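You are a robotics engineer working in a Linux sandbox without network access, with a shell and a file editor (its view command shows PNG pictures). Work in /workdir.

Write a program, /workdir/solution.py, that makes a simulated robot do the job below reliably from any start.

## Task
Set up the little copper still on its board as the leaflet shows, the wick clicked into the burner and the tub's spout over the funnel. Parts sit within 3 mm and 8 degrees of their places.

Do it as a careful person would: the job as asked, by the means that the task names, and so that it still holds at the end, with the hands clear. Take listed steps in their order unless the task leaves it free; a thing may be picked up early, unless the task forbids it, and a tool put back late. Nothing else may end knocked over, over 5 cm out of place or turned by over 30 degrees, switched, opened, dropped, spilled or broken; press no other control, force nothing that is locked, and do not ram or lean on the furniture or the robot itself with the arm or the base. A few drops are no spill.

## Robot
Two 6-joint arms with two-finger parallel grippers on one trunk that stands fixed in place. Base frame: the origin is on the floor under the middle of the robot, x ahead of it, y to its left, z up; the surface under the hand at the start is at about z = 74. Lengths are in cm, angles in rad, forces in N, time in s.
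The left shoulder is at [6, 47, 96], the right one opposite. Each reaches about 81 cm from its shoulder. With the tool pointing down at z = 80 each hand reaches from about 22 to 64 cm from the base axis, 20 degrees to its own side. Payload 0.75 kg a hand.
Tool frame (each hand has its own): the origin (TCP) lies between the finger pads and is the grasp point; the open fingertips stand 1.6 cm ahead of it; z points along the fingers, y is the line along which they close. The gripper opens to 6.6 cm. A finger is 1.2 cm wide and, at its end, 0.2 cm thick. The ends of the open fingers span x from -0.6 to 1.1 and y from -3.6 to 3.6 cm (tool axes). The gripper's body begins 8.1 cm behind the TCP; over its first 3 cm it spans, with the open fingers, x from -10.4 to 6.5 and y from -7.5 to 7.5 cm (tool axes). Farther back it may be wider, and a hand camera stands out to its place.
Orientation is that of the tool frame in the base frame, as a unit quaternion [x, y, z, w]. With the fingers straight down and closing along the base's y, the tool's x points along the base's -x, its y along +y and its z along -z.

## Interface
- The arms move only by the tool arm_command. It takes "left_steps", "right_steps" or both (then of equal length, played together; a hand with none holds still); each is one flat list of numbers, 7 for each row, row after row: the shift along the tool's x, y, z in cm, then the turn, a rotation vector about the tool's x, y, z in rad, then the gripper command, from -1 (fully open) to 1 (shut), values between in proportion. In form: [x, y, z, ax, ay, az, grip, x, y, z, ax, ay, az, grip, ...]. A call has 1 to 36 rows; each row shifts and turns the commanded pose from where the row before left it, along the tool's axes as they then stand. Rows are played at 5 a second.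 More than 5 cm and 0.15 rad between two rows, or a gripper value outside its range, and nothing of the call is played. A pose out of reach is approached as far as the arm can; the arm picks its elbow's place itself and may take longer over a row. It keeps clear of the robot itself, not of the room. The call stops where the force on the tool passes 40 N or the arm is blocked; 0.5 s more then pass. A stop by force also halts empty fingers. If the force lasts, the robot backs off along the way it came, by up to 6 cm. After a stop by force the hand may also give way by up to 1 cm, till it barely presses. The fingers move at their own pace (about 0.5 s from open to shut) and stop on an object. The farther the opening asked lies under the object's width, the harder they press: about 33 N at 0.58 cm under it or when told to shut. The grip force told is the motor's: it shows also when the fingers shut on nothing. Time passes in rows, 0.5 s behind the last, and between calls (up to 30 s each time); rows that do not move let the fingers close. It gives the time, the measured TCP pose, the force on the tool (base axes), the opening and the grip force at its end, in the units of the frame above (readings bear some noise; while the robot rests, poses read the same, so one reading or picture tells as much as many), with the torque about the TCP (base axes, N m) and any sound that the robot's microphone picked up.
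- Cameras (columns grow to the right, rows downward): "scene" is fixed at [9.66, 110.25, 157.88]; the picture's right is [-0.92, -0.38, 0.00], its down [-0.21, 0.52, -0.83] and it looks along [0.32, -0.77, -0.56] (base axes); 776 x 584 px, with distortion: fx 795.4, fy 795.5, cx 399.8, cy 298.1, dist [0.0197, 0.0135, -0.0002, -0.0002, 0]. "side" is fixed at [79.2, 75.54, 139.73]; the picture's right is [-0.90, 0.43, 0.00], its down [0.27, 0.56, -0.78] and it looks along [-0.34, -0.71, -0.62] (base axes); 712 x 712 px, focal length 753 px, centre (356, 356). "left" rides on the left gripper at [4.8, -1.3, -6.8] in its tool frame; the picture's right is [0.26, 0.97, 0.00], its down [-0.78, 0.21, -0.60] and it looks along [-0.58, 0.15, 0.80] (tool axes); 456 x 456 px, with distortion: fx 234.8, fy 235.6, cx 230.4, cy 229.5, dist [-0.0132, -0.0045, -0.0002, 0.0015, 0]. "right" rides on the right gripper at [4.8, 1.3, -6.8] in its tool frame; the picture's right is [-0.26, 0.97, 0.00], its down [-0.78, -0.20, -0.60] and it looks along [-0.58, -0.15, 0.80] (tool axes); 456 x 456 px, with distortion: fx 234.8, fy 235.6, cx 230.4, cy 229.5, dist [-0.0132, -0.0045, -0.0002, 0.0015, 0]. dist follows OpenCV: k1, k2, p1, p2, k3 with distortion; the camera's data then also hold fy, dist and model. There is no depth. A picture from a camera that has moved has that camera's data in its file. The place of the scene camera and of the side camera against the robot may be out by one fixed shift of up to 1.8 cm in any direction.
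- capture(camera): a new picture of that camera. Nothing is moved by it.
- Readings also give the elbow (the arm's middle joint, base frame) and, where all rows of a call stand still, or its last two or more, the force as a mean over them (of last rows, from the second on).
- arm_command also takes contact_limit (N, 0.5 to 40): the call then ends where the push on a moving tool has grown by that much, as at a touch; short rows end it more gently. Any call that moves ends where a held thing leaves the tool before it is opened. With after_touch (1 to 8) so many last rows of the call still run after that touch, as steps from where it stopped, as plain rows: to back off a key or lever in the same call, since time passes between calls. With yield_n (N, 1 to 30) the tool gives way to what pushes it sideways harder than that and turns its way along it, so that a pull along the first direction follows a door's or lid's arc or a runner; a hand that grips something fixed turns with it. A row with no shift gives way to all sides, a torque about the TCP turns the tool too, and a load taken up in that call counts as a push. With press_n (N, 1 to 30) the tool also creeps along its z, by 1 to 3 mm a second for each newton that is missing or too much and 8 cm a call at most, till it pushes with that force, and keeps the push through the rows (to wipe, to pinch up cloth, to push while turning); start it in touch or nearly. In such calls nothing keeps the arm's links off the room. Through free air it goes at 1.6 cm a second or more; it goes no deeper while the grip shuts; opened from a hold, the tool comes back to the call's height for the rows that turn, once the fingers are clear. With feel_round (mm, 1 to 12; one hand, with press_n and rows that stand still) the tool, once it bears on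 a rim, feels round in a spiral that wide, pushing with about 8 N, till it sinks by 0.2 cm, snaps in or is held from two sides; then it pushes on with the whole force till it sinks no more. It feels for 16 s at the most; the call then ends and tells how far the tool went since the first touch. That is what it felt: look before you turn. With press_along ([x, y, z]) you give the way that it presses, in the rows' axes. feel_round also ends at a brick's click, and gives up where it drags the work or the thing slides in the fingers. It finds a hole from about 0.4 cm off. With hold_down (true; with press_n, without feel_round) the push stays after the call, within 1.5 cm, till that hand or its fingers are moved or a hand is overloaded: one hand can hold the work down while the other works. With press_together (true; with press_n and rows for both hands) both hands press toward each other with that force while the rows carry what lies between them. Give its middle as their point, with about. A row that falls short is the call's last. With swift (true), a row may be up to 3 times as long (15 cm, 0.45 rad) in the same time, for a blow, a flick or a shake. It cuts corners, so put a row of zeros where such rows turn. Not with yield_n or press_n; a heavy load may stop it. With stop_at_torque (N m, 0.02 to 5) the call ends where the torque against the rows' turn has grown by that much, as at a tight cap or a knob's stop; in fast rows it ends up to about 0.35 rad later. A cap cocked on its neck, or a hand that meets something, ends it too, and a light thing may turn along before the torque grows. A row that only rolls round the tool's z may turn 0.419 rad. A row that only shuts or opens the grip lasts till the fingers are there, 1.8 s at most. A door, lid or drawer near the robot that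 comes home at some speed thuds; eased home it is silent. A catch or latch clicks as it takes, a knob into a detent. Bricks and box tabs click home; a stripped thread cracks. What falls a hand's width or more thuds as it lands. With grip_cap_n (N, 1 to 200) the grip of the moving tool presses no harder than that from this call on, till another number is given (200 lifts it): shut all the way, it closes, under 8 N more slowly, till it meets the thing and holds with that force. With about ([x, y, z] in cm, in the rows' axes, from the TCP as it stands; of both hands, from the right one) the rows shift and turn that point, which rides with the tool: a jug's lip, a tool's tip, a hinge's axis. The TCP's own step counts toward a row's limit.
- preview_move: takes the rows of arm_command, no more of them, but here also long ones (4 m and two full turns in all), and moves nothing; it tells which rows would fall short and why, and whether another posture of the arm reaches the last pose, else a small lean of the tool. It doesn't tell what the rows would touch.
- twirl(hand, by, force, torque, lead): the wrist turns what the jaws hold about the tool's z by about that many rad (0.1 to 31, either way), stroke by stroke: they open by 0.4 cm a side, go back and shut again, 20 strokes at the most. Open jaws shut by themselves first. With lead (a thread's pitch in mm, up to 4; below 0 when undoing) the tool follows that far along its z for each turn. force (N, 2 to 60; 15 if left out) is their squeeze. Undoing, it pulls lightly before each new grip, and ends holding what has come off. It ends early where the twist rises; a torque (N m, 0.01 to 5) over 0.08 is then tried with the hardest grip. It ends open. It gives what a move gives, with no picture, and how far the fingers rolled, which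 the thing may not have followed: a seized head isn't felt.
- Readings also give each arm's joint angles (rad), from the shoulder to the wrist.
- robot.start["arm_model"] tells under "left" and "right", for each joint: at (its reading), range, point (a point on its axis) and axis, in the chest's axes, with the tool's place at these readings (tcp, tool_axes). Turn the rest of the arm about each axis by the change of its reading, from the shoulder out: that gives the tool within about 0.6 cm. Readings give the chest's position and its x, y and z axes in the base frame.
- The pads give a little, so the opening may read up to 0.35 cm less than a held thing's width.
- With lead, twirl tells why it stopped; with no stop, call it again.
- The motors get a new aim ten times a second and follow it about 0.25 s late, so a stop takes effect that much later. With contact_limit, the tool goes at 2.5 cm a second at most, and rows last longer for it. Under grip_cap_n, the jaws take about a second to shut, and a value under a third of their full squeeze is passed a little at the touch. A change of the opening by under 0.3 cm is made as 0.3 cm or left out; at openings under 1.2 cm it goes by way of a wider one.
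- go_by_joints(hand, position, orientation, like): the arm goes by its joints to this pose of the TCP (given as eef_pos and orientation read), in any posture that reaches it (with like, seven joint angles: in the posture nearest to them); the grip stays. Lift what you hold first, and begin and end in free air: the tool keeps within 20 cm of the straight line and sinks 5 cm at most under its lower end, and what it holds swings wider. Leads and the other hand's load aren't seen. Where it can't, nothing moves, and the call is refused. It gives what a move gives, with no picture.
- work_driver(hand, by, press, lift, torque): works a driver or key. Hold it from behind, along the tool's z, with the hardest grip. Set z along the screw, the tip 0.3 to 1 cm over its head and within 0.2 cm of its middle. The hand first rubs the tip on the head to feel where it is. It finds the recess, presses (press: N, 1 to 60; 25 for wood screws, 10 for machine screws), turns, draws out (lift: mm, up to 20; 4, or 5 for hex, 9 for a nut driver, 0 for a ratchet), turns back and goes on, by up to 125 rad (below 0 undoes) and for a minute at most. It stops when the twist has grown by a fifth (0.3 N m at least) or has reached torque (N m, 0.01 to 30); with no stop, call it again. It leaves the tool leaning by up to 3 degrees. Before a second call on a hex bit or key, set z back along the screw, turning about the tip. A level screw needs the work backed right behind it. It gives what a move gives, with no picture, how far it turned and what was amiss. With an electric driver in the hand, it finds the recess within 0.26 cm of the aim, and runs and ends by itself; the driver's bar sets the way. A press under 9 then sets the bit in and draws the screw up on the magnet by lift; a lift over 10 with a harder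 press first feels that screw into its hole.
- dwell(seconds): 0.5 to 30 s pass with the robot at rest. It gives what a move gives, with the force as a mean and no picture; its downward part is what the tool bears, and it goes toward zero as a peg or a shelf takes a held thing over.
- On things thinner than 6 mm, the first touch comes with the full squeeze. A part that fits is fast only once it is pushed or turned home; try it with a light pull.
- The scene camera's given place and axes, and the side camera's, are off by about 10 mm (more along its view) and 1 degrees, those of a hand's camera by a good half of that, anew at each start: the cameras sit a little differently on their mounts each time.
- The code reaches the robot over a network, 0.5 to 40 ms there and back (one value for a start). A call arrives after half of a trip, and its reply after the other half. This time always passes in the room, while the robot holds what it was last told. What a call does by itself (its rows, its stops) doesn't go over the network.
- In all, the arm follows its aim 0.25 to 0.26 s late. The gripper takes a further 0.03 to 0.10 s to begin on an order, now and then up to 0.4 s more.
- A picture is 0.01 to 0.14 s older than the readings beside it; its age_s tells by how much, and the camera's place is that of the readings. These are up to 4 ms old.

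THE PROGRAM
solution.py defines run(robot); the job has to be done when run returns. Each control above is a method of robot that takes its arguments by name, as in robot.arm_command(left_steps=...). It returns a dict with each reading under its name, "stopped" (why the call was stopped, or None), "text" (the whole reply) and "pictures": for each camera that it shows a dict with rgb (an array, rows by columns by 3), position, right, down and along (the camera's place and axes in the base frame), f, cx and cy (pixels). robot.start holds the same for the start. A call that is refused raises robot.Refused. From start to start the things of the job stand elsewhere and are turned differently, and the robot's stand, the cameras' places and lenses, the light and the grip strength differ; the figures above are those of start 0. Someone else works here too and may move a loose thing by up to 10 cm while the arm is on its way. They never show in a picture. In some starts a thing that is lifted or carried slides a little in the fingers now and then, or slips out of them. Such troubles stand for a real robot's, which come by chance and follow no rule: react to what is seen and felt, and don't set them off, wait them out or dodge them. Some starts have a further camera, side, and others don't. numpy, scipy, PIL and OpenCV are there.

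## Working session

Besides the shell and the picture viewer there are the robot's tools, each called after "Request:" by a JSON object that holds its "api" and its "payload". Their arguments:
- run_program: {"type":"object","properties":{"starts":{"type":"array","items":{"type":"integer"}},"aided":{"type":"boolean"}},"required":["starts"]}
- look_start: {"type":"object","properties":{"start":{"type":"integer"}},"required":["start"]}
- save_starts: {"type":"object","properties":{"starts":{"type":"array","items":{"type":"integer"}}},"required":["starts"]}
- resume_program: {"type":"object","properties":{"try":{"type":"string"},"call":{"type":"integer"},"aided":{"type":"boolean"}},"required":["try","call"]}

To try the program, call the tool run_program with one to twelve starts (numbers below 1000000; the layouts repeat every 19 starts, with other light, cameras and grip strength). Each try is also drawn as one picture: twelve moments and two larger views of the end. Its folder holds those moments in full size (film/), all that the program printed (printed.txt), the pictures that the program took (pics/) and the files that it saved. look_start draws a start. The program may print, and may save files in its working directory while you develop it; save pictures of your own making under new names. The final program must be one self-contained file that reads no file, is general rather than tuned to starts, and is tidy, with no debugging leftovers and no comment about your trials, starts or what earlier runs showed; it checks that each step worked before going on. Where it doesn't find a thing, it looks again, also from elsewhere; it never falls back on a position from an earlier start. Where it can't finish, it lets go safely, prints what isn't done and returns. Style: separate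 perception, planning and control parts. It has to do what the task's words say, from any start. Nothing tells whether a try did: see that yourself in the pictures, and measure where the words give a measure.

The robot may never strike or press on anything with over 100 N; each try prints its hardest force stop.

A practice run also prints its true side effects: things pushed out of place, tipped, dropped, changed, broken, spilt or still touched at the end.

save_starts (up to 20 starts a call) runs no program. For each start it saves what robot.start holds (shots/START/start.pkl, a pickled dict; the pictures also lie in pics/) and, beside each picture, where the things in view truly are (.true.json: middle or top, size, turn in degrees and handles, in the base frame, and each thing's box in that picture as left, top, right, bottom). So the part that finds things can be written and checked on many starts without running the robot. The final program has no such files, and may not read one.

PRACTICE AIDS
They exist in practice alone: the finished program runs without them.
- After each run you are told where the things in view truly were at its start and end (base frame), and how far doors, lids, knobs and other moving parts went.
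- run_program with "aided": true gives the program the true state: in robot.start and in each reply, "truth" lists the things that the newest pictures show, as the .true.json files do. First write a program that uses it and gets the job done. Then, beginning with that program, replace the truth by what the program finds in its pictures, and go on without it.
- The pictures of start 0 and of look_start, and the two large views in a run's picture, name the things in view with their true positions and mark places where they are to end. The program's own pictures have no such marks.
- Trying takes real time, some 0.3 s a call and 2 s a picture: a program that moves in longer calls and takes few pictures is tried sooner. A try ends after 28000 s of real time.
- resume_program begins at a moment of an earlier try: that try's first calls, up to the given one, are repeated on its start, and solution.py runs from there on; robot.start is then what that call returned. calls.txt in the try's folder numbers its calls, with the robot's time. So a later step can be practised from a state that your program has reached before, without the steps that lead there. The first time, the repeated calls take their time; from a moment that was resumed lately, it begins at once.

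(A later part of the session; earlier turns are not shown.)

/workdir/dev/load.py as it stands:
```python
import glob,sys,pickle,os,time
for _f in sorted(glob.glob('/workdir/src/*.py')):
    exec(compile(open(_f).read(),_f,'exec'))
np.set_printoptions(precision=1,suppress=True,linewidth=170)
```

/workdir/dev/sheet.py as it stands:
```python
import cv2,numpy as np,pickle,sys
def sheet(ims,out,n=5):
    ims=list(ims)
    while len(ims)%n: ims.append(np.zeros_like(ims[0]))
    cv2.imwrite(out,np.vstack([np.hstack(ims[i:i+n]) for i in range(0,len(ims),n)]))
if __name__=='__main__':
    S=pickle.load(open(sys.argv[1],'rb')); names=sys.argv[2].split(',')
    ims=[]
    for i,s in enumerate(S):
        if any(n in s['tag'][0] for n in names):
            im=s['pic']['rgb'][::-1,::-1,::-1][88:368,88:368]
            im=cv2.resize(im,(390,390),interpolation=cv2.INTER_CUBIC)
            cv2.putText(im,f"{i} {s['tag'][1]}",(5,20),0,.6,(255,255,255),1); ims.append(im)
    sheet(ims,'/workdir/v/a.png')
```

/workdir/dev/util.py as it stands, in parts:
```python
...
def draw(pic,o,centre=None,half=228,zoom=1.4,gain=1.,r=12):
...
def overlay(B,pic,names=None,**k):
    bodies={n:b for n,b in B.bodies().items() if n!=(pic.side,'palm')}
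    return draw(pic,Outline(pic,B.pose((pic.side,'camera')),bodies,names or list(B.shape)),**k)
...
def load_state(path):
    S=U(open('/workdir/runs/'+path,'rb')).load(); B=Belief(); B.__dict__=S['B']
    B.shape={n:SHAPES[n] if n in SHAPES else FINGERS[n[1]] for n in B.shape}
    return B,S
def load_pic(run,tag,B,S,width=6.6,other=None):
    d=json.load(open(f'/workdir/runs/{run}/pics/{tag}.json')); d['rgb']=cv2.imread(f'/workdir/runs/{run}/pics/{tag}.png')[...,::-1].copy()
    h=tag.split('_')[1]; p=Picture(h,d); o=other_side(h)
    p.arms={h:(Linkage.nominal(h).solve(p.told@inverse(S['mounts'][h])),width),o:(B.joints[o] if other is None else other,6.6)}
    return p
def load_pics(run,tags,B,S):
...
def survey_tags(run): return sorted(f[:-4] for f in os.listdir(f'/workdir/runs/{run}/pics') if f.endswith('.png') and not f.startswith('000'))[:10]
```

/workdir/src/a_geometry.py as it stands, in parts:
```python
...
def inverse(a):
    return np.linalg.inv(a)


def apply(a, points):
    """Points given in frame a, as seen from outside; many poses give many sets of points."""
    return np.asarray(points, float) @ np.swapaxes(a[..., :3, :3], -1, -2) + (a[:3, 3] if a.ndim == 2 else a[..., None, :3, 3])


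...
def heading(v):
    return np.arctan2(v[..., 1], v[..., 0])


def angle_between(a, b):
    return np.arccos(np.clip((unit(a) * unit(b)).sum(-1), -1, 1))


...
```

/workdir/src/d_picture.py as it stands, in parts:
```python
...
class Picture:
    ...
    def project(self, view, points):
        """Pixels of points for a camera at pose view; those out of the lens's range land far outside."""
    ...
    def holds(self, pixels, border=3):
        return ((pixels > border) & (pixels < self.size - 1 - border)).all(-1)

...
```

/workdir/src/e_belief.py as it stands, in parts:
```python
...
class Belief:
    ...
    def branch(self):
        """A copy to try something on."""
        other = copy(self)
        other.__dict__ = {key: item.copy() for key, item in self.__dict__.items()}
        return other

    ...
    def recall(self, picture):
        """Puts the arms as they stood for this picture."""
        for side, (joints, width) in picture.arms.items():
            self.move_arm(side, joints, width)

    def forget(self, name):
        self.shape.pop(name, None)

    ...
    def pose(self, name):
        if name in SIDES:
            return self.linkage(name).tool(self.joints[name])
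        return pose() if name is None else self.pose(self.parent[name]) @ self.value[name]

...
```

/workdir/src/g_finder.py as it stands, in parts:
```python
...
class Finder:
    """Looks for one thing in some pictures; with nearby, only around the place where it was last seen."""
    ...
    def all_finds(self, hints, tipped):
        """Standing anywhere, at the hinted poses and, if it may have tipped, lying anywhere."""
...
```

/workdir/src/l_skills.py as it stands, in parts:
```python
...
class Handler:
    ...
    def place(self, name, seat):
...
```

```bash
cd /workdir; grep "found \['wick\|pick wick\|place wick" runs/040_start8/log.txt | cut -c1-170; grep "STATE.*wick" runs/040_start8/log.txt | tr '\n' ' '; echo; grep -B6 -A14 "TROUBLE in pick" runs/040_start6/log.txt | cut -c1-150; echo; awk '/insert pipe/,/release pipe/' runs/040_start5/log.txt | cut -c1-170 | grep -v "^.\{14\} *L[0-9]*x"; awk '/insert coil/,/release coil/' runs/040_start1/log.txt | grep -v " L[0-9]" | cut -c1-150
```

```text
  35.3 c24  found ['wick'] 10 {'wick': (0.79, [66.6, 26.6, 74.7], 47, -13)} 17.8s
  76.3 c29   found ['wick'] 2 {} 8.3s
  90.7 c33   found ['wick'] 4 {'wick': (0.72, [66.7, 26.2, 74.7], 45, -11)} 14.9s
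 169.1 c77   found ['wick'] 2 {} 7.6s
 182.7 c81   found ['wick'] 4 {'wick': (0.72, [66.7, 25.9, 74.5], 44, -9)} 8.4s
 200.2 c85   found ['wick'] 2 {} 4.4s
 210.7 c89   found ['wick'] 4 {'wick': (0.71, [67.4, 25.2, 74.5], 63, 99)} 8.0s
 226.0 c93   found ['wick'] 2 {} 8.1s
 239.7 c97   found ['wick'] 4 {} 13.9s
 273.9 c114   found ['wick'] 8 {'wick': (0.76, [67.4, 27.4, 74.5], 63, -94)} 18.7s
 304.2 c119   found ['wick'] 2 {} 4.5s
 315.6 c124   found ['wick'] 4 {} 16.0s
 356.0 c141   found ['wick'] 8 {'wick': (0.86, [67.2, 26.5, 74.0], 0, 0)} 16.8s
 383.6 c146   found ['wick'] 2 {} 4.6s
 394.7 c150   found ['wick'] 4 {} 8.5s
 426.4 c167   found ['wick'] 8 {'wick': (0.82, [31.0, 20.1, 74.5], 62, -50)} 13.9s
 426.4 c167  pick wick col(left [31.62 19.27 76.33] lean3 b102 rise10.3)
 475.0 c183  place wick seat(None [42. 22. 75.])
 491.9 c200  pick wick col(left [41.94 19.6  75.99] lean30 b-87 rise10.5)
 511.6 c214  place wick seat(burner )
 150.4 c72  STATE 72 ['wick']  150.4 c72  STATE 72 ['wick']  182.7 c81  STATE 81 ['wick']  210.7 c89  STATE 89 ['wick']  273.9 c114  STATE 114 ['wick']  356.0 c141  STATE 141 ['wick']  491.9 c200  STATE 200 ['wick']  541.0 c243  STATE 243 ['wick'] 
 645.9 c575   L163 r tub=91 moved [-0.11 -0.    0.  ] | boa87 boi97 tri76 w1.74
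 647.2 c577   L164 r tub=89 moved [-0.01  0.01  0.  ] | boa91 tri80 bur86 w1.74
 650.9 c581   L165 r tub=90 moved [-0.01  0.    0.  ] | boa92 tri81 w1.74
 652.3 c583   L166 r tub=90 moved [0. 0. 0.] | boa90 tri81 w1.74
 653.6 c584   opening 0.00 -> 0.35
 656.6 c585   REPLY arm_command stopped in row 10 (right hand): the held thing left the tool; the commanded pose is now the measured one []
 657.3 c586   TROUBLE in pick the right arm stopped: stopped in row 10 (right hand): the held thing left the tool; the commanded pose is now the measu
 657.3 c586  STATE 586 ['tub']
 657.3 c587  L167 r tub=78 inhand [1.73 0.36 1.83] | boa92 boi89 tri82 bur78 w0.00
 657.3 c588  L168 r tub=92 inhand [-0.03 -0.06  0.13] | boa93 boi92 tri83 bur79 w0.00
 657.3 c588  give_up tub
 659.3 c589  opening 1.20 -> 1.19
 660.4 c590  find_again tub
 660.4 c590   park left
 666.9 c591   take_view right [ 56.04 -29.44  74.04] ['tub']
 668.3 c593   park left
 668.3 c593   take_view right [ 56.04 -29.44  74.04] ['tub']
 674.0 c595   found ['tub'] 2 {} 9.7s
 674.0 c595   park left
 674.0 c595   take_view right [ 56.09 -29.42  74.  ] ['tub']
 684.9 c597   park left

 753.7 c699   insert pipe seat(coil ) ['right', 'left'] [-0.    0.02  0.  ]
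 755.6 c702    L204 rl pipe=95 inhand [ 0.    0.   -0.01] | boa89 boi94 tub96 tri84 coi94 hel92 the92 w1.25
 755.6 c702    steer h3.69 lack [ 0.02 -0.1   0.16] tilt [-0.3  0.1  0.1] doubt 0.19  F [ 4. -6.  3.]
 759.4 c707    L205 rl pipe=96 inhand [ 0.01  0.   -0.  ] | boa86 boi94 tub98 tri79 coi92 hel93 the91 w1.25
 759.4 c707    steer h2.49 lack [0.08 0.03 0.21] tilt [-0.3  0.2  0.2] doubt 0.18  F [ 6. -5.  4.]
 763.1 c712    L206 rl pipe=95 inhand [ 0.38 -0.02 -0.11] | boa87 boi94 tub96 tri80 coi91 hel92 the92 w1.25
 763.1 c712    steer h1.99 lack [ 0.34 -0.13  0.17] tilt [-1.2 -1.6  2. ] doubt 0.19  F [ 6. -6.  3.]
 770.3 c720    L207 rl pipe=95 inhand [ 0.39 -0.36  0.19] | boa89 boi95 tub96 tri82 coi77 hel90 the89 w1.25
 770.3 c720    steer h1.82 lack [0.3  0.21 0.76] tilt [ 1.  -2.7  3.7] doubt 0.18  F [ 9. -8.  9.]
 777.6 c728    L208 rl pipe=96 inhand [0.03 0.06 0.01] | boa88 boi94 tub96 tri80 coi91 hel92 the91 w1.25
 777.6 c728    steer h1.99 lack [-0.    0.01  0.21] tilt [ 0.7 -2.4  3.7] doubt 0.18  F [ 6. -7.  2.]
 779.4 c731    L209 rl pipe=95 inhand [ 0.19  0.27 -0.04] | boa90 boi94 tub95 tri83 coi85 hel91 the87 w1.25
 779.4 c731    lower h0.69 lack [-0.09 -0.06 -0.44] tilt [-1.  -2.1  3.2] doubt 0.19  F [  9. -10.   8.]
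 780.8 c734    L210 rl pipe=96 inhand [ 0.03  0.06 -0.01] | boa89 boi94 tub96 tri83 coi90 hel90 the88 w1.25
 780.8 c734    lower h0.69 lack [-0.11 -0.09 -0.41] tilt [-1.3 -1.9  2.9] doubt 0.20  F [  9. -10.   8.]
 782.2 c737    L211 rl pipe=96 inhand [0.01 0.04 0.  ] | boa89 boi94 tub97 tri81 coi88 hel89 the85 w1.25
 782.2 c737    lower h0.69 lack [-0.14 -0.1  -0.38] tilt [-1.5 -1.6  2.7] doubt 0.20  F [10. -9. 10.]
 782.2 c737   insert pipe seat(coil ) ['right', 'left'] [0. 0. 0.]
 784.0 c740    L212 rl pipe=96 inhand [0.01 0.   0.  ] | boa88 boi95 tub99 tri83 coi95 hel92 the86 w1.25
 784.0 c740    steer h3.69 lack [ 0.01 -0.19  0.3 ] tilt [-0.4  0.1  0.3] doubt 0.20  F [ 3. -3. -4.]
 789.0 c746    L213 rl pipe=96 inhand [-0.01  0.   -0.01] | boa89 boi94 tub97 tri81 coi91 hel94 the89 w1.25
 789.0 c746    steer h2.49 lack [0.01 0.04 0.4 ] tilt [0.2 0.2 0.2] doubt 0.19  F [ 4. -4.  3.]
 796.1 c754    L214 rl pipe=97 inhand [-0.   -0.    0.01] | boa89 boi95 tub98 tri83 coi89 hel92 the89 w1.25
 796.1 c754    steer h1.99 lack [-0.03  0.1   0.21] tilt [0.5 0.4 0.4] doubt 0.19  F [ 5. -4.  2.]
 802.0 c761    L215 rl pipe=96 inhand [-0. -0.  0.] | boa90 boi95 tub98 tri84 coi91 hel93 the86 w1.25
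 802.0 c761    steer h1.78 lack [0.  0.  0.3] tilt [0.5 0.3 0.4] doubt 0.19  F [ 5. -5.  2.]
 803.5 c764    L216 rl pipe=96 inhand [ 0.01 -0.01 -0.  ] | boa87 boi95 tub97 tri81 coi87 hel96 the86 w1.25
 803.5 c764    lower h0.69 lack [ 0.03  0.05 -0.15] tilt [0.6 0.2 0.6] doubt 0.19  F [ 5. -5.  2.]
 805.3 c767    L217 rl pipe=96 inhand [ 0.01  0.   -0.  ] | boa91 boi94 tub96 tri83 coi88 hel96 the84 w1.25
 805.3 c767    lower h-0.15 lack [ 0.04 -0.   -0.24] tilt [0.5 0.4 0.6] doubt 0.20  F [ 5. -5.  5.]
 805.3 c767   release pipe seat(coil ) ['right', 'left'] <<run_path>.Site object at 0x7f9e0ed71130>
 687.9 c622   insert coil seat(tub ) ['left', 'right'] [-0.03 -0.04 -0.  ]
 690.0 c625    steer h9.18 lack [-0.14  0.23 -0.  ] tilt [ 0.2 -0.   0. ] doubt 0.04 true [-0.06  0.13  0.2 ] F [8. 7. 3.]
 697.0 c633    steer h7.98 lack [-0.1   0.02  0.57] tilt [ 0.1  0.1 -0. ] doubt 0.04 true [-0.06 -0.07  0.7 ] F [5. 5. 3.]
 702.0 c639    steer h7.41 lack [0.04 0.02 0.26] tilt [ 0.3  0.  -0. ] doubt 0.03 true [ 0.04 -0.17  0.33] F [8. 8. 3.]
 703.5 c642    lower h6.18 lack [0.04 0.05 0.02] tilt [ 0.2 -0.2  0. ] doubt 0.03 true [ 0.14 -0.07  0.1 ] F [8. 8. 2.]
 705.7 c645    lower h4.68 lack [0.1  0.   0.04] tilt [0.4 0.  0. ] doubt 0.03 true [ 0.14 -0.07  0.  ] F [8. 8. 2.]
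 707.9 c648    lower h3.18 lack [ 0.1  -0.04 -0.43] tilt [ 0.1  0.3 -0. ] doubt 0.03 true [ 0.14 -0.07 -0.4 ] F [6. 7. 2.]
 709.3 c651    lower h3.18 lack [ 0.1  -0.   -0.15] tilt [ 0.1  0.3 -0. ] doubt 0.03 true [ 0.14  0.03 -0.2 ] F [2. 4. 1.]
 711.4 c654    lower h1.68 lack [ 0.03  0.01 -0.59] tilt [-0.1  0.6 -0. ] doubt 0.03 true [ 0.04  0.03 -0.6 ] F [2. 3. 2.]
 713.1 c657    lower h1.68 lack [-0.   -0.01 -0.36] tilt [-0.3  0.8 -0. ] doubt 0.03 true [ 0.04  0.03 -0.3 ] F [2. 4. 3.]
 714.5 c660    lower h1.68 lack [-0.06 -0.01 -0.3 ] tilt [-0.3  0.8 -0. ] doubt 0.03 true [ 0.04  0.03 -0.3 ] F [1. 0. 2.]
 714.5 c660   insert coil seat(tub ) ['left', 'right'] [0. 0. 0.]
 716.8 c663    steer h9.18 lack [-0.04 -0.02  0.05] tilt [-0.3  0.2 -0. ] doubt 0.03 true [-0.03 -0.13  0.1 ] F [-10. -11.  -6.]
 724.1 c671    steer h7.98 lack [ 0.04 -0.09  0.46] tilt [-0.3 -0.1  0. ] doubt 0.02 true [ 0.07 -0.13  0.5 ] F [8. 8. 3.]
 730.1 c678    steer h7.48 lack [0.04 0.01 0.33] tilt [-0.4 -0.2  0. ] doubt 0.02 true [ 0.07 -0.03  0.4 ] F [ 9. 10.  2.]
 731.7 c681    lower h6.18 lack [-0.02 -0.07 -0.13] tilt [-0.6  0.1  0. ] doubt 0.03 true [-0.03 -0.03 -0.1 ] F [9. 8. 2.]
 733.8 c684    lower h4.68 lack [-0.04 -0.03 -0.25] tilt [-0.6  0.2 -0. ] doubt 0.03 true [-0.03 -0.03 -0.2 ] F [7. 8. 1.]
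 736.0 c687    lower h3.18 lack [-0.1   0.03 -0.44] tilt [-0.8  0.6 -0. ] doubt 0.03 true [-0.03  0.07 -0.4 ] F [6. 6. 1.]
 737.3 c690    lower h3.18 lack [0.07 0.1  0.17] tilt [-0.3  0.3 -0. ] doubt 0.03 true [0.17 0.07 0.2 ] F [8. 7. 2.]
 739.4 c693    lower h1.68 lack [ 0.01  0.03 -0.75] tilt [-0.7  0.8 -0. ] doubt 0.03 true [ 0.07  0.07 -0.7 ] F [2. 2. 0.]
 741.0 c696    lower h1.68 lack [-0.08 -0.07 -0.63] tilt [-1.  1. -0.] doubt 0.03 true [ 0.07 -0.03 -0.6 ] F [4. 3. 2.]
 742.7 c699    lower h1.68 lack [0.06 0.03 0.07] tilt [-1.2  0.7 -0. ] doubt 0.03 true [0.17 0.07 0.1 ] F [5. 5. 2.]
 745.2 c702    lower h-0.15 lack [-0.04 -0.01 -0.44] tilt [-1.5  1.3 -0. ] doubt 0.04 true [ 0.07  0.07 -0.43] F [3. 3. 2.]
 746.6 c705    lower h-0.15 lack [-0.02  0.03 -0.17] tilt [-1.4  1.3  0. ] doubt 0.04 true [ 0.17  0.07 -0.13] F [3. 3. 3.]
 746.6 c705   release coil seat(tub ) ['left', 'right'] <<run_path>.Site object at 0x7ff5cf177bf0>
```

```bash
cd /workdir; cat > /tmp/t.py <<'F'
exec(open('/workdir/dev/util.py').read())
run='040_start8'; B,S=load_state(run+'/state_72.pkl'); tags=survey_tags(run); P=load_pics(run,tags,B,S); ims=[]
allp=sorted(f[:-4] for f in os.listdir(f'/workdir/runs/{run}/pics') if f.endswith('.png') and not f.startswith('000'))
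P+=[load_pic(run,t,B,S) for t in allp[10:14]]
for X in ((66.7,26.3,75),(31.6,19.6,75.9)):
  n=0
  for p in P[::-1]:
    b=B.branch(); b.recall(p); v=b.pose((p.side,'camera')); c=p.project(v,np.array(X))
    if p.holds(c,8) and n<5: ims.append(draw(p,None,c,40,3.2,1.2)); n+=1
  ims+=[ims[0]*0]*(5-n)
sheet(ims,'/workdir/v/a.png',5)
F
python /tmp/t.py
```

```text
(no output)
```

View /workdir/v/a.png

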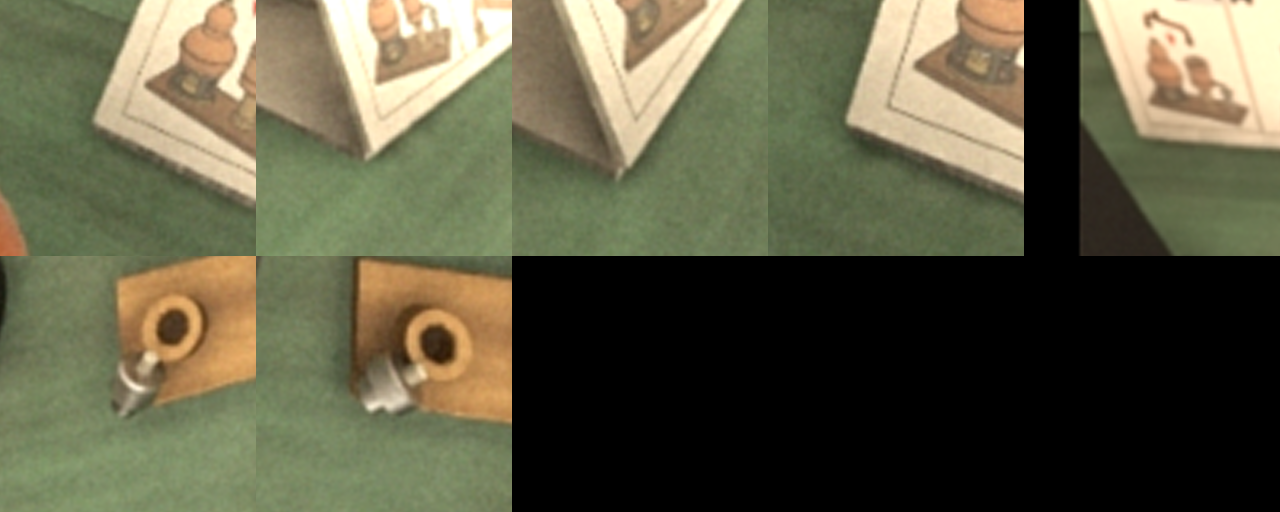

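```bash
cd /workdir; grep "found \['leaflet" runs/0[34]*/log.txt | cut -c1-120 | tail -12; cat > /tmp/t.py <<'F'
exec(open('/workdir/dev/util.py').read())
import glob
for run in sorted(glob.glob('/workdir/runs/037*')+glob.glob('/workdir/runs/040*')):
    run=run.split('/')[-1]; B,S=load_state(run+'/'+sorted([f for f in os.listdir('runs/'+run) if f.startswith('state')],key=lambda f:int(f[6:-4]))[0]); T=pickle.load(open(f'runs/{run}/truth.pkl','rb'))
    if 'leaflet' in T: print(run,(inverse(T['leaflet'])@B.pose('leaflet'))[:3,3],(heading(B.pose('leaflet')[:3,0])-heading(T['leaflet'][:3,0]))/DEG)
run='040_start8'; B,S=load_state(run+'/state_72.pkl'); B.forget('wick'); P=load_pics(run,survey_tags(run),B,S)
print(apply(inverse(B.pose('leaflet')),(66.6,26.6,74.7)))
F=Finder(B,P,'wick'); finds=F.all_finds([],False)
for f in sorted(finds,key=lambda f:-f.mark)[:10]: print(round(f.mark,2),f.spread[2],f.place[:3,3].round(2),round(angle_between(f.place[:3,2],UP)/DEG))
ims=[]
for p in P:
    b=B.branch(); b.recall(p); c=p.project(b.pose((p.side,'camera')),np.array((66.7,26.3,75)))
    if p.holds(c,8): ims.append(overlay(b,p,['leaflet'],centre=c,half=70,zoom=2.2))
sheet(ims[:4],'/workdir/v/a.png',4)
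F
python /tmp/t.py
```

```text
runs/033_start11/log.txt:  32.3 c24  found ['leaflet'] 10 {'leaflet': (1.01, [67.9, 11.6, 74.0], 0, -89)} 2.9s
runs/033_start17/log.txt:  32.0 c24  found ['leaflet'] 10 {'leaflet': (0.93, [69.1, 5.9, 74.0], 0, -86)} 3.5s
runs/033_start2/log.txt:  34.3 c24  found ['leaflet'] 10 {'leaflet': (0.99, [67.5, 3.9, 74.0], 0, -83)} 3.5s
runs/033_start7/log.txt:  34.4 c24  found ['leaflet'] 10 {'leaflet': (1.01, [68.0, 1.3, 74.0], 0, -93)} 3.0s
runs/037_start0/log.txt:  34.2 c24  found ['leaflet'] 10 {'leaflet': (0.9, [72.9, 9.4, 74.0], 0, -88)} 4.1s
runs/037_start11/log.txt:  33.1 c24  found ['leaflet'] 10 {'leaflet': (0.99, [67.9, 10.9, 74.0], 0, -90)} 4.0s
runs/037_start16/log.txt:  33.2 c24  found ['leaflet'] 10 {'leaflet': (0.96, [76.3, 7.9, 74.0], 0, -89)} 3.2s
runs/037_start4/log.txt:  31.8 c24  found ['leaflet'] 10 {'leaflet': (0.97, [69.9, 8.5, 74.0], 0, -96)} 3.9s
runs/040_start1/log.txt:  35.0 c24  found ['leaflet'] 10 {'leaflet': (0.88, [67.7, 0.1, 74.0], 0, -83)} 4.0s
runs/040_start5/log.txt:  34.0 c24  found ['leaflet'] 10 {'leaflet': (0.96, [68.0, 10.0, 74.0], 0, -88)} 4.5s
runs/040_start6/log.txt:  32.6 c24  found ['leaflet'] 10 {'leaflet': (0.97, [73.1, 11.2, 74.0], 0, -89)} 3.9s
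runs/040_start8/log.txt:  35.3 c24  found ['leaflet'] 10 {'leaflet': (0.93, [65.8, 6.3, 74.0], 0, -92)} 4.5s
037_start0 [ 0.17  0.65 -0.  ] -1.2379784090549608
037_start11 [0.57 0.01 0.  ] -0.4234370344273308
037_start16 [-0.54  0.1  -0.  ] 0.11450700997372605
037_start4 [-0.29  1.02  0.  ] -0.24241825372895745
040_start1 [-0.12 -0.01  0.  ] -0.619082919836816
040_start5 [-1.09  0.16  0.  ] 0.462033178152506
040_start6 [0.11 1.02 0.  ] 0.32490641233494827
040_start8 [0.84 0.07 0.  ] -0.35280702393351737
[-20.08  -0.04   0.73]
0.83 0.03 [68.12 27.2  75.  ] 90
0.78 0.03 [31.19 20.18 74.45] 63
0.78 0.5 [68.37 26.95 75.26] 89
0.74 0.5 [66.61 25.44 76.24] 132
0.72 0.5 [31.15 20.21 74.67] 60
0.63 0.03 [31.86 18.81 74.  ] 0
0.61 0.5 [62.78 -4.3  77.86] 116
0.6 0.5 [65.95 -5.15 75.54] 65
0.23 0.01 [32.89 17.9  74.  ] 0
0.0 0.01 [50.26 28.48 74.  ] 0
```

View /workdir/v/a.png

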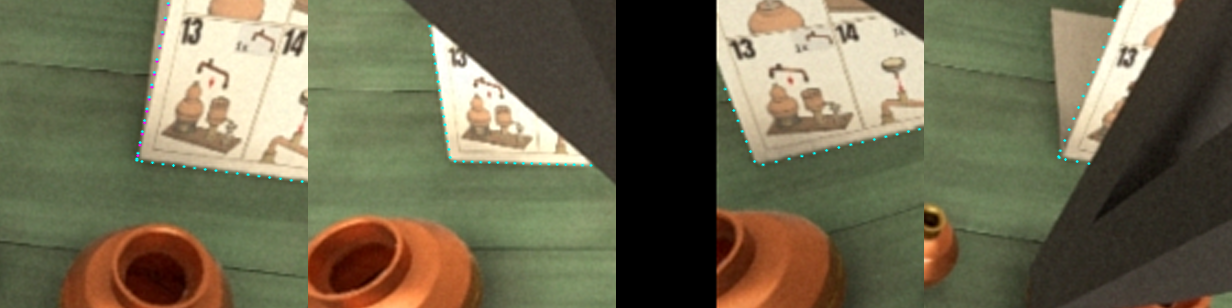

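```bash
cd /workdir && wc -l src/*.py && cat src/g_finder.py
```

```text
   140 src/a_geometry.py
   177 src/b_shapes.py
   254 src/c_parts.py
   167 src/d_picture.py
   146 src/e_belief.py
   159 src/f_tracker.py
   250 src/g_finder.py
   138 src/h_space.py
   414 src/i_plans.py
   136 src/j_arm.py
   162 src/k_rig.py
   232 src/l_skills.py
   130 src/m_job.py
  2505 total

# =====================================================================================
# Perception: finding a thing whose pose is unknown, first by its colours, then by its edges
# =====================================================================================


class Sought:
    """A thing with whatever rides on it, and about a hundred spots on it with their paints."""

    def __init__(self, belief, name):
        self.names = [name] + [other for other in belief.things() if other != name and belief.root(other) == name]
        self.shape = list(SHAPES[name])
        for rider in self.names[1:]:
            self.shape += placed(SHAPES[rider], inverse(belief.pose(name)) @ belief.pose(rider))
        spacings = np.array([0.3 + solid.reach / 20 for solid in self.shape])
        skins = [skin_of([solid], spacing) for solid, spacing in zip(self.shape, spacings)]
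        areas = [len(skin) for skin in skins] * spacings ** 2
        dice = np.random.default_rng(0)
        spots = [(point, solid.paint) for solid, skin, share in zip(self.shape, skins, areas / areas.sum())
                 for point in dice.permutation(skin)[:int(min(7, 50 / len(skins)) + 80 * share)]]
        self.spots, self.paints = (np.array(column) for column in zip(*spots))
        self.middle = self.spots.mean(0)
        self.extent = np.linalg.norm(self.spots - self.middle, axis=1).mean()


@cache
def resting_poses(name):
    """The ways in which a part may stand or lie on the table: one for each side of its profile's hull."""
    hull = ConvexHull(skin_of(SHAPES[name], 0.2)[:, 1:].round(1))
    long = np.linalg.norm(np.diff(hull.points[hull.simplices], axis=1), axis=-1)[:, 0] > 0.7
    tilts = wrap(-np.pi / 2 - heading(hull.equations[long]))
    return on_table(name, rot_about(0, thinned((tilts if name in KEYED else np.abs(tilts))[:, None], 0.2)[:, 0]))


def on_table(name, turns):
    return pose(np.outer(TABLE - (skin_of(SHAPES[name], 0.3) @ turns[:, 2].T).min(0), UP), turns)


class Clues:
    """What a picture's colours show that the known things do not explain."""

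    def __init__(self, belief, picture, sought):
        belief.recall(picture)
        self.picture, self.sought, self.view = picture, sought, belief.pose((picture.side, "camera"))
        solids = [(solid, place @ solid.place) for name, (shape, place) in belief.bodies().items()
                  if name != (picture.side, "palm") for solid in shape]
        eye, (columns, rows) = self.view[:3, 3], picture.size // 4
        rays = picture.rays(self.view, grid(np.arange(rows), np.arange(columns))[:, ::-1] * 4 + 1.5)
        depth, which = cast(solids, eye, rays)
        ground = (eye + rays * (eye[2] - TABLE) / np.maximum(-rays[:, 2:], 1e-3))[:, :2]
        outside = ((ground < TABLE_SPAN[0]) | (ground > TABLE_SPAN[1])).any(1)
        depth[outside & ~picture.table_top[::2, ::2].ravel()] = 0

        def widened(values):
            wide = cv2.dilate(values.reshape(rows, columns).astype(np.float32), np.ones((3, 3)))
            return cv2.resize(wide, picture.tints.shape[1::-1], interpolation=cv2.INTER_NEAREST)

        self.depth = -widened(-np.minimum(depth, 1e3))
        shown = np.array([solid.paint for solid, _ in solids] + ["table"])[which]
        explained = np.maximum(picture.paints["table"], np.max(list(picture.paints.values()), axis=0) - 4)
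        for paint in set(shown):
            explained = np.maximum(explained, np.where(widened(shown == paint), picture.paints[paint], -9))
        kinds, self.kind = np.unique(sought.paints, return_inverse=True)
        gains = [cv2.GaussianBlur(np.clip((picture.paints[paint] - explained) / 3, -1, 1), (0, 0), 0.6) for paint in kinds]
        self.main = gains[self.kind[0]]
        gains = [gain if paint == "table" else np.maximum(gain, np.minimum(self.main, 0.4))
                 for gain, paint in zip(gains, kinds)]
        window = (int(2.2 * sought.extent * picture.focal[0] / (eye[2] - TABLE)) | 1,) * 2
        self.gains = np.array([gain - gain.clip(0) * cv2.blur(gain.clip(0), window) for gain in gains])

    def guesses(self, rests, count, dice):
        """Poses that put some spot of the thing onto a pixel of its main paint."""
        pixels = np.argwhere((self.gains[self.kind[0]] > 0.3) & (self.depth > 8))[:, ::-1] * 2 + 0.5
        if not len(pixels):
            return np.zeros((0, 4, 4))
        rays = self.picture.rays(self.view, dice.choice(pixels, count))
        poses = pose(rotation=rot_z(dice.uniform(0, 2 * np.pi, count))) @ dice.choice(rests, count)
        spots = apply(poses, dice.choice(self.sought.spots, (count, 1)))[:, 0]
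        return shifted(poses, self.view[:3, 3] + rays * (spots[:, 2:] - self.view[2, 3]) / rays[:, 2:] - spots)

    def weigh(self, poses):
        """For each pose: the mean gain of the thing's spots, and the share of them in plain view."""
        points = apply(poses, self.sought.spots)
        pixels = self.picture.project(self.view, points)
        x, y = np.moveaxis(np.clip(pixels, 0, self.picture.size - 1).astype(int) // 2, -1, 0)
        plain = self.picture.holds(pixels) & (np.linalg.norm(points - self.view[:3, 3], axis=-1) < self.depth[y, x] + 1)
        return np.array([(self.gains[self.kind, y, x] * plain).mean(-1), plain.mean(-1)])

    def spill(self, place):
        """The share of the thing's outline beyond which its paint goes on."""
        outline = Outline(self.picture, self.view, {None: (self.sought.shape, place)}, [None])
        pixels = outline.pixels + 2.9 * outline.normals
        if not len(pixels):
            return 0.0
        solids = [(solid, place @ solid.place) for solid in self.sought.shape]
        x, y = pixels.T.astype(int) // 2
        counted = (cast(solids, self.view[:3, 3], self.picture.rays(self.view, pixels))[1] < 0) & (self.depth[y, x] > 8)
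        return (self.main[y, x] > 0.3)[counted].sum() / (counted.sum() + 3)


@dataclass
class Find:
    """A pose that was checked against the pictures, and the belief that follows if it is taken."""
    mark: float
    place: np.ndarray
    spread: tuple
    belief: Belief
    spout_seen: bool


class Finder:
    """Looks for one thing in some pictures; with nearby, only around the place where it was last seen."""

    STANDING = (0.8, 0.8, 0.01, 0.002, 0.002, 0.1)
    LYING = (0.5, 0.5, 0.03, 0.015, 0.015, 0.3)
    LOOSE = (0.5, 0.5, 0.5, 0.3, 0.3, 0.3)
    HINTED = (0.3, 0.3, 0.1, 0.03, 0.03, 0.05)

    def __init__(self, belief, pictures, name, nearby=False):
        self.name, self.pictures, self.sought, self.nearby = name, pictures, Sought(belief, name), nearby
        self.belief, self.dice = belief, np.random.default_rng(0)
        self.clues = self._clues(belief, [])

    def _clues(self, belief, known):
        belief = belief.branch()
        belief.shape.update({name: [] for name in self.sought.names} | {self.name: known})
        if self.name not in belief.value:
            belief.forget(self.name)
        return [Clues(belief, picture, self.sought) for picture in self.pictures]

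    def _fill(self, poses):
        gain, plain = sum(clues.weigh(poses) for clues in self.clues)
        return gain / (plain + 0.5)

    def _distinct(self, poses, spacing, count):
        """The best of the poses that lie at least spacing apart."""
        fills = self._fill(poses)
        poses = poses[np.argsort(-fills)[:(fills > -0.1).sum()]]
        centres = apply(poses, self.sought.middle[None])[:, 0]
        return poses[np.isin(centres[:, 0], thinned(centres, spacing)[:count, 0])][:count]

    def finds(self, rests, spread, count=5):
        """The few poses that suit the colours best, each checked."""
        poses = np.vstack([clues.guesses(rests, 2400 // len(self.clues), self.dice) for clues in self.clues])
        possible = ((poses[:, :2, 3] > (23, -64)) & (poses[:, :2, 3] < (76, 74))).all(1)
        if self.name != "leaflet" and "leaflet" in self.belief.shape:
            across, behind, _ = apply(inverse(self.belief.pose("leaflet")), poses[:, :3, 3]).T
            possible &= (behind < -1.5) | (np.abs(across) > 26)
        if self.nearby:
            possible &= np.linalg.norm(poses[:, :2, 3] - self.belief.pose(self.name)[:2, 3], axis=1) < 14
        best = self._distinct(poses[possible], 1.5, 2 * count)
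        if not len(best):
            return []
        free, size, middle = spread == self.LOOSE, self.sought.extent, self.sought.middle
        for scale in np.geomspace(0.3 * size, 0.15, 6):
            steps = self.dice.normal(size=(len(best), 40, 6)) * scale * [1, 1, free, free / size, free / size, 1 / size]
            steps[:, :8] = np.outer(np.arange(8) * np.pi / 4, np.eye(6)[5])
            trials = nudged((best @ pose(middle)).repeat(40, 0), steps.reshape(-1, 6)) @ pose(-middle)
            best = trials.reshape(-1, 40, 4, 4)[np.arange(len(best)), self._fill(trials).reshape(-1, 40).argmax(1)]
        return [self.check(place, spread) for place in self._distinct(best, 1.0, count)]

    def check(self, place, spread):
        """Fits a pose to the edges in the clearest pictures."""
        belief = self.belief.branch()
        belief.add_thing(self.name, place, spread)
        plain = np.array([clues.weigh(place[None])[1, 0] for clues in self.clues])
        marks, weights, spout_seen = [0.0], [4], False
        for index in np.argsort(-plain)[:min(4, (plain > 0.2).sum())]:
            clues = self.clues[index]
            belief.recall(clues.picture)
            fit = Fit(belief, clues.picture, self.sought.names)
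            fit.commit()
            spout_seen |= fit.scores.get("spout", 0) > 0.8
            seen = clues.view @ inverse(belief.pose((clues.picture.side, "camera"))) @ belief.pose(self.name)
            gain, share = clues.weigh(seen[None])[:, 0]
            if fit.scores:
                marks.append(np.mean(list(fit.scores.values())) + 0.3 * gain / (share + 0.01) - 0.5 * clues.spill(seen))
                weights.append(share * min(fit.outline.contour.sum(), 50))
        place = belief.pose(self.name)
        oddness = 0.05 * (spread == self.LOOSE) + 0.06 * (self.name != "wick" and not upright(place))
        oddness += np.clip(0.5 * self._overlap(belief) - 0.06, 0, 0.13)
        return Find(np.average(marks, weights=weights) - oddness, place, spread, belief, spout_seen)

    def _overlap(self, belief):
        """How deep the thing would lie inside the board or the holder."""
        spots = apply(belief.pose(self.name), self.sought.spots)
        return -min([distance_to(SHAPES[name], apply(inverse(belief.pose(name)), spots)).min()
                     for name in ("board", "holder") if name in belief.shape and self.name in SEATS], default=0)

    def attitudes(self, middle):
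        """Checks every way of lying with the thing's middle at a point, on the table or on something low."""
        rests = resting_poses(self.name)
        poses = [pose(rotation=rot_z(turn)) @ rest for rest in rests
                 for turn in np.arange(0, 6.2, 0.63 if abs(rest[2, 2]) < 0.98 else 7)]
        shifts = middle - apply(np.array(poses), self.sought.middle[None])[:, 0]
        finds = [self.check(shifted(place, shift * (1, 1, 0)), self.LYING) for place, shift in zip(poses, shifts)]
        finds += [self.check(shifted(place, shift), self.LOOSE) for place, shift in zip(poses, shifts) if shift[2] > 0.4]
        best = max(finds, key=lambda other: other.mark)
        return [best, self.check(best.place, self.LOOSE)]

    def all_finds(self, hints, tipped):
        """Standing anywhere, at the hinted poses and, if it may have tipped, lying anywhere."""
        finds = self.finds(pose(TABLE * UP)[None], self.STANDING) + [self.check(place, self.HINTED) for place in hints]
        if self.name == "wick" or (tipped and self.name in SEATS):
            anyhow = on_table(self.name, Rotation.random(200, random_state=0).as_matrix())
            finds += self.finds(resting_poses(self.name), self.LYING, 3)
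            finds += self.finds(shifted(anyhow, np.outer(np.linspace(0, 1.5, 200), UP)), self.LOOSE, 3)
            finds.sort(key=lambda find: -find.mark)
            middles = apply(np.array([find.place for find in finds]).reshape(-1, 4, 4), self.sought.middle[None])[:, 0]
            for middle in thinned(middles, 2 + self.sought.extent)[:2] if finds else ():
                finds += self.attitudes(middle)
        return finds

    def best_turn(self, find):
        """With the thing's main solid taken as known, its other solids tell how it is turned."""
        middle = pose(apply(find.place, self.sought.shape[0].middle))
        poses = middle @ pose(rotation=rot_z(np.arange(0, 360, 3) * DEG)) @ inverse(middle) @ find.place
        gain, plain = sum(clues.weigh(poses) for clues in self._clues(find.belief, self.sought.shape[:1]))
        fills = gain / (plain.max() + 0.5)
        peaks = fills - np.median([np.roll(fills, shift) for shift in range(-7, 8)], axis=0)
        finds = {index: self.check(poses[index], find.spread) for index in {0, 60, fills.argmax(), peaks.argmax()}}
        return finds[max(finds, key=lambda index: finds[index].mark + fills[index] + 0.3 * finds[index].spout_seen)]


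def find_things(belief, pictures, hints, tipped=False, nearby=False):
    """Finds things that look alike, each in a place of its own, and tells the belief; returns their marks.

    hints lists the things, each with the poses at which it is likely to be. The tub counts only with its spout.
    """
    names = list(hints)
    finders = [Finder(belief, pictures, name, nearby) for name in names]
    choices = [finder.all_finds(hints[finder.name], tipped) for finder in finders]
    spots = [[pose((*find.place[:2, 3], TABLE)) for find in finds if find.mark > 0.85] for finds in choices]
    for index, (finder, finds) in enumerate(zip(finders, choices)):
        finds += [finder.check(spot, Finder.STANDING) for spot in sum(spots[:index] + spots[index + 1:], [])]
        choices[index] = sorted([find for find in finds if find.mark > 0.4], key=lambda find: -find.mark)[:12] + [None]

    def worth(choice):
        finds = [find for find in choice if find]
        return sum(find.mark for find in finds) - sum(np.linalg.norm(a.place[:3, 3] - b.place[:3, 3]) < 3
                                                      for a, b in combinations(finds, 2))

    marks = {}
    for name, find in zip(names, max(product(*choices), key=worth)):
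        find = find and Finder(belief, pictures, name).best_turn(find)
        if find and find.mark > 0.7:
            belief.adopt(find.belief)
            if name != "tub" or find.spout_seen:
                marks[name] = find.mark
    return marks
```

```bash
cd /workdir && cat src/m_job.py
```

```text
# =====================================================================================
# The job
# =====================================================================================

SEARCH_ORDER = [(name,) for name in ("board", "holder", "leaflet", "boiler", "tub", "trivet", "pillar", "coil", "helmet",
                                     "burner", "flask")] + [ALIKE, ("wick",)]


class Job:
    MOST_STEPS, MOST_TROUBLES = 80, 16

    def __init__(self, robot):
        self.rig = Rig(robot)
        self.belief, self.handler = self.rig.belief, Handler(self.rig)
        self.todo, self.stocked, self.silent_presses = list(SEATS), False, 0

    def take_stock(self):
        """Finds everything from above; the wick is so small that it gets a closer look afterwards."""
        self.belief.add_thing("holder", pose())
        self.belief.add_thing("pipe", IN_HOLDER["pipe"], (0.08, 0.08, 0.05, 0.015, 0.01, 0.01), "holder")
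        pictures = self.rig.survey(self.rig.new_survey())
        for side in SIDES:
            if calibrate(self.belief, [picture for picture in pictures if picture.side == side]) < 0.8:
                raise Trouble(f"the {side} camera does not show its fingers clearly")
        for names in SEARCH_ORDER:
            self.rig.doubted.update(self.rig.search(pictures, names))
        self.rig.doubted.add("wick")
        self.stocked = True

    def review(self):
        """Takes a closer look at the part last done, and at the next one's base, if they look wrong."""
        done = [name for name in SEATS if name not in self.todo and name != "wick"]
        for name in done:
            if name in self.rig.doubted and name in (done[-1], SEATS[self.todo[0]].base):
                if self.rig.still_there(name) and sits_on(self.belief, name, SEATS[name]):
                    self.rig.doubted.discard(name)
                else:
                    self.belief.hand_over(name, None)
                    self.rig.doubted.add(name)
                    self.todo.insert(0, name)

    def step(self):
        """Does the next thing that is due, whatever has happened before."""
        rig, belief, handler = self.rig, self.belief, self.handler
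        for side in SIDES:
            handler.recover(side)
        lost = rig.find_lost(("board", "holder", "leaflet"))
        self.review()
        lost += rig.find_lost(self.todo)
        name = self.todo[0]
        for side in SIDES:
            if rig.held(side):
                return handler.place(name, SEATS[name]) if lost and rig.held(side) == name else self.put_down(side)
        if sits_on(belief, name, SEATS[name]):
            handler.settle(name, SEATS[name])
            if name == "wick":
                self.click_wick()
            self.todo.remove(name)
        else:
            try:
                move = plan_move(belief, self.todo)
            except Trouble:
                rig.doubted.add(name)
                raise
            failed = belief.failed_grips.get(move.name, ())
            belief.failed_grips[move.name] = (*failed, move.column.tool)
            handler.pick(move.column)
            handler.place(move.name, move.seat)
            belief.failed_grips[move.name] = failed

    def put_down(self, side):
        """Sets a held part down on a free place; failing that, it is lowered by touch."""
        name = self.rig.held(side)
        try:
            self.handler.place(name, plan_refuge(self.belief, name, self.handler.holds[side]))
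        except Trouble:
            if self.rig.held(side):
                self.handler.give_up(name)
            raise

    def click_wick(self):
        if not self.handler.press_wick():
            self.silent_presses += 1
            if self.silent_presses < 3:
                raise Trouble("the wick has not clicked")
            print("Not sure: the wick was pressed hard, but no click was heard")

    def inspect(self):
        """Looks the finished still over from both ends."""
        watched, scores = ["boiler", "helmet", "flask", "funnel", "tub", "pipe", "thermometer"], {}
        for target in ("thermometer", "funnel"):
            for side in islice(self.rig.vantages(target, 26), 1):
                for name, score in self.rig.look([side], watched).items():
                    scores[name] = max(score, scores.get(name, 0))
        for name in watched + ["spout"]:
            if scores.get(name, 1) < 0.5 or (name in SEATS and not sits_on(self.belief, name, SEATS[name])):
                print(f"Not sure: the {name} does not seem to be in its place any more")

    def clear_hands(self):
        """Sets down what the hands still hold, and takes them away."""
        for side in SIDES:
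            with suppress(Trouble):
                if self.rig.held(side):
                    self.put_down(side)
            with suppress(Trouble):
                self.handler.recover(side)
        for side in SIDES * 2:
            with suppress(Trouble):
                self.rig.park(side)

    def run(self):
        troubles = 0
        for _ in range(self.MOST_STEPS):
            if not self.todo or troubles > self.MOST_TROUBLES:
                break
            try:
                self.step() if self.stocked else self.take_stock()
            except Trouble as trouble:
                troubles += 1
                print("Trying again:", trouble)
        with suppress(Trouble):
            if not self.todo:
                self.inspect()
        self.clear_hands()
        print("Not done: " + ", ".join(self.todo) if self.todo else "The still is set up.")


def run(robot):
    Job(robot).run()
```

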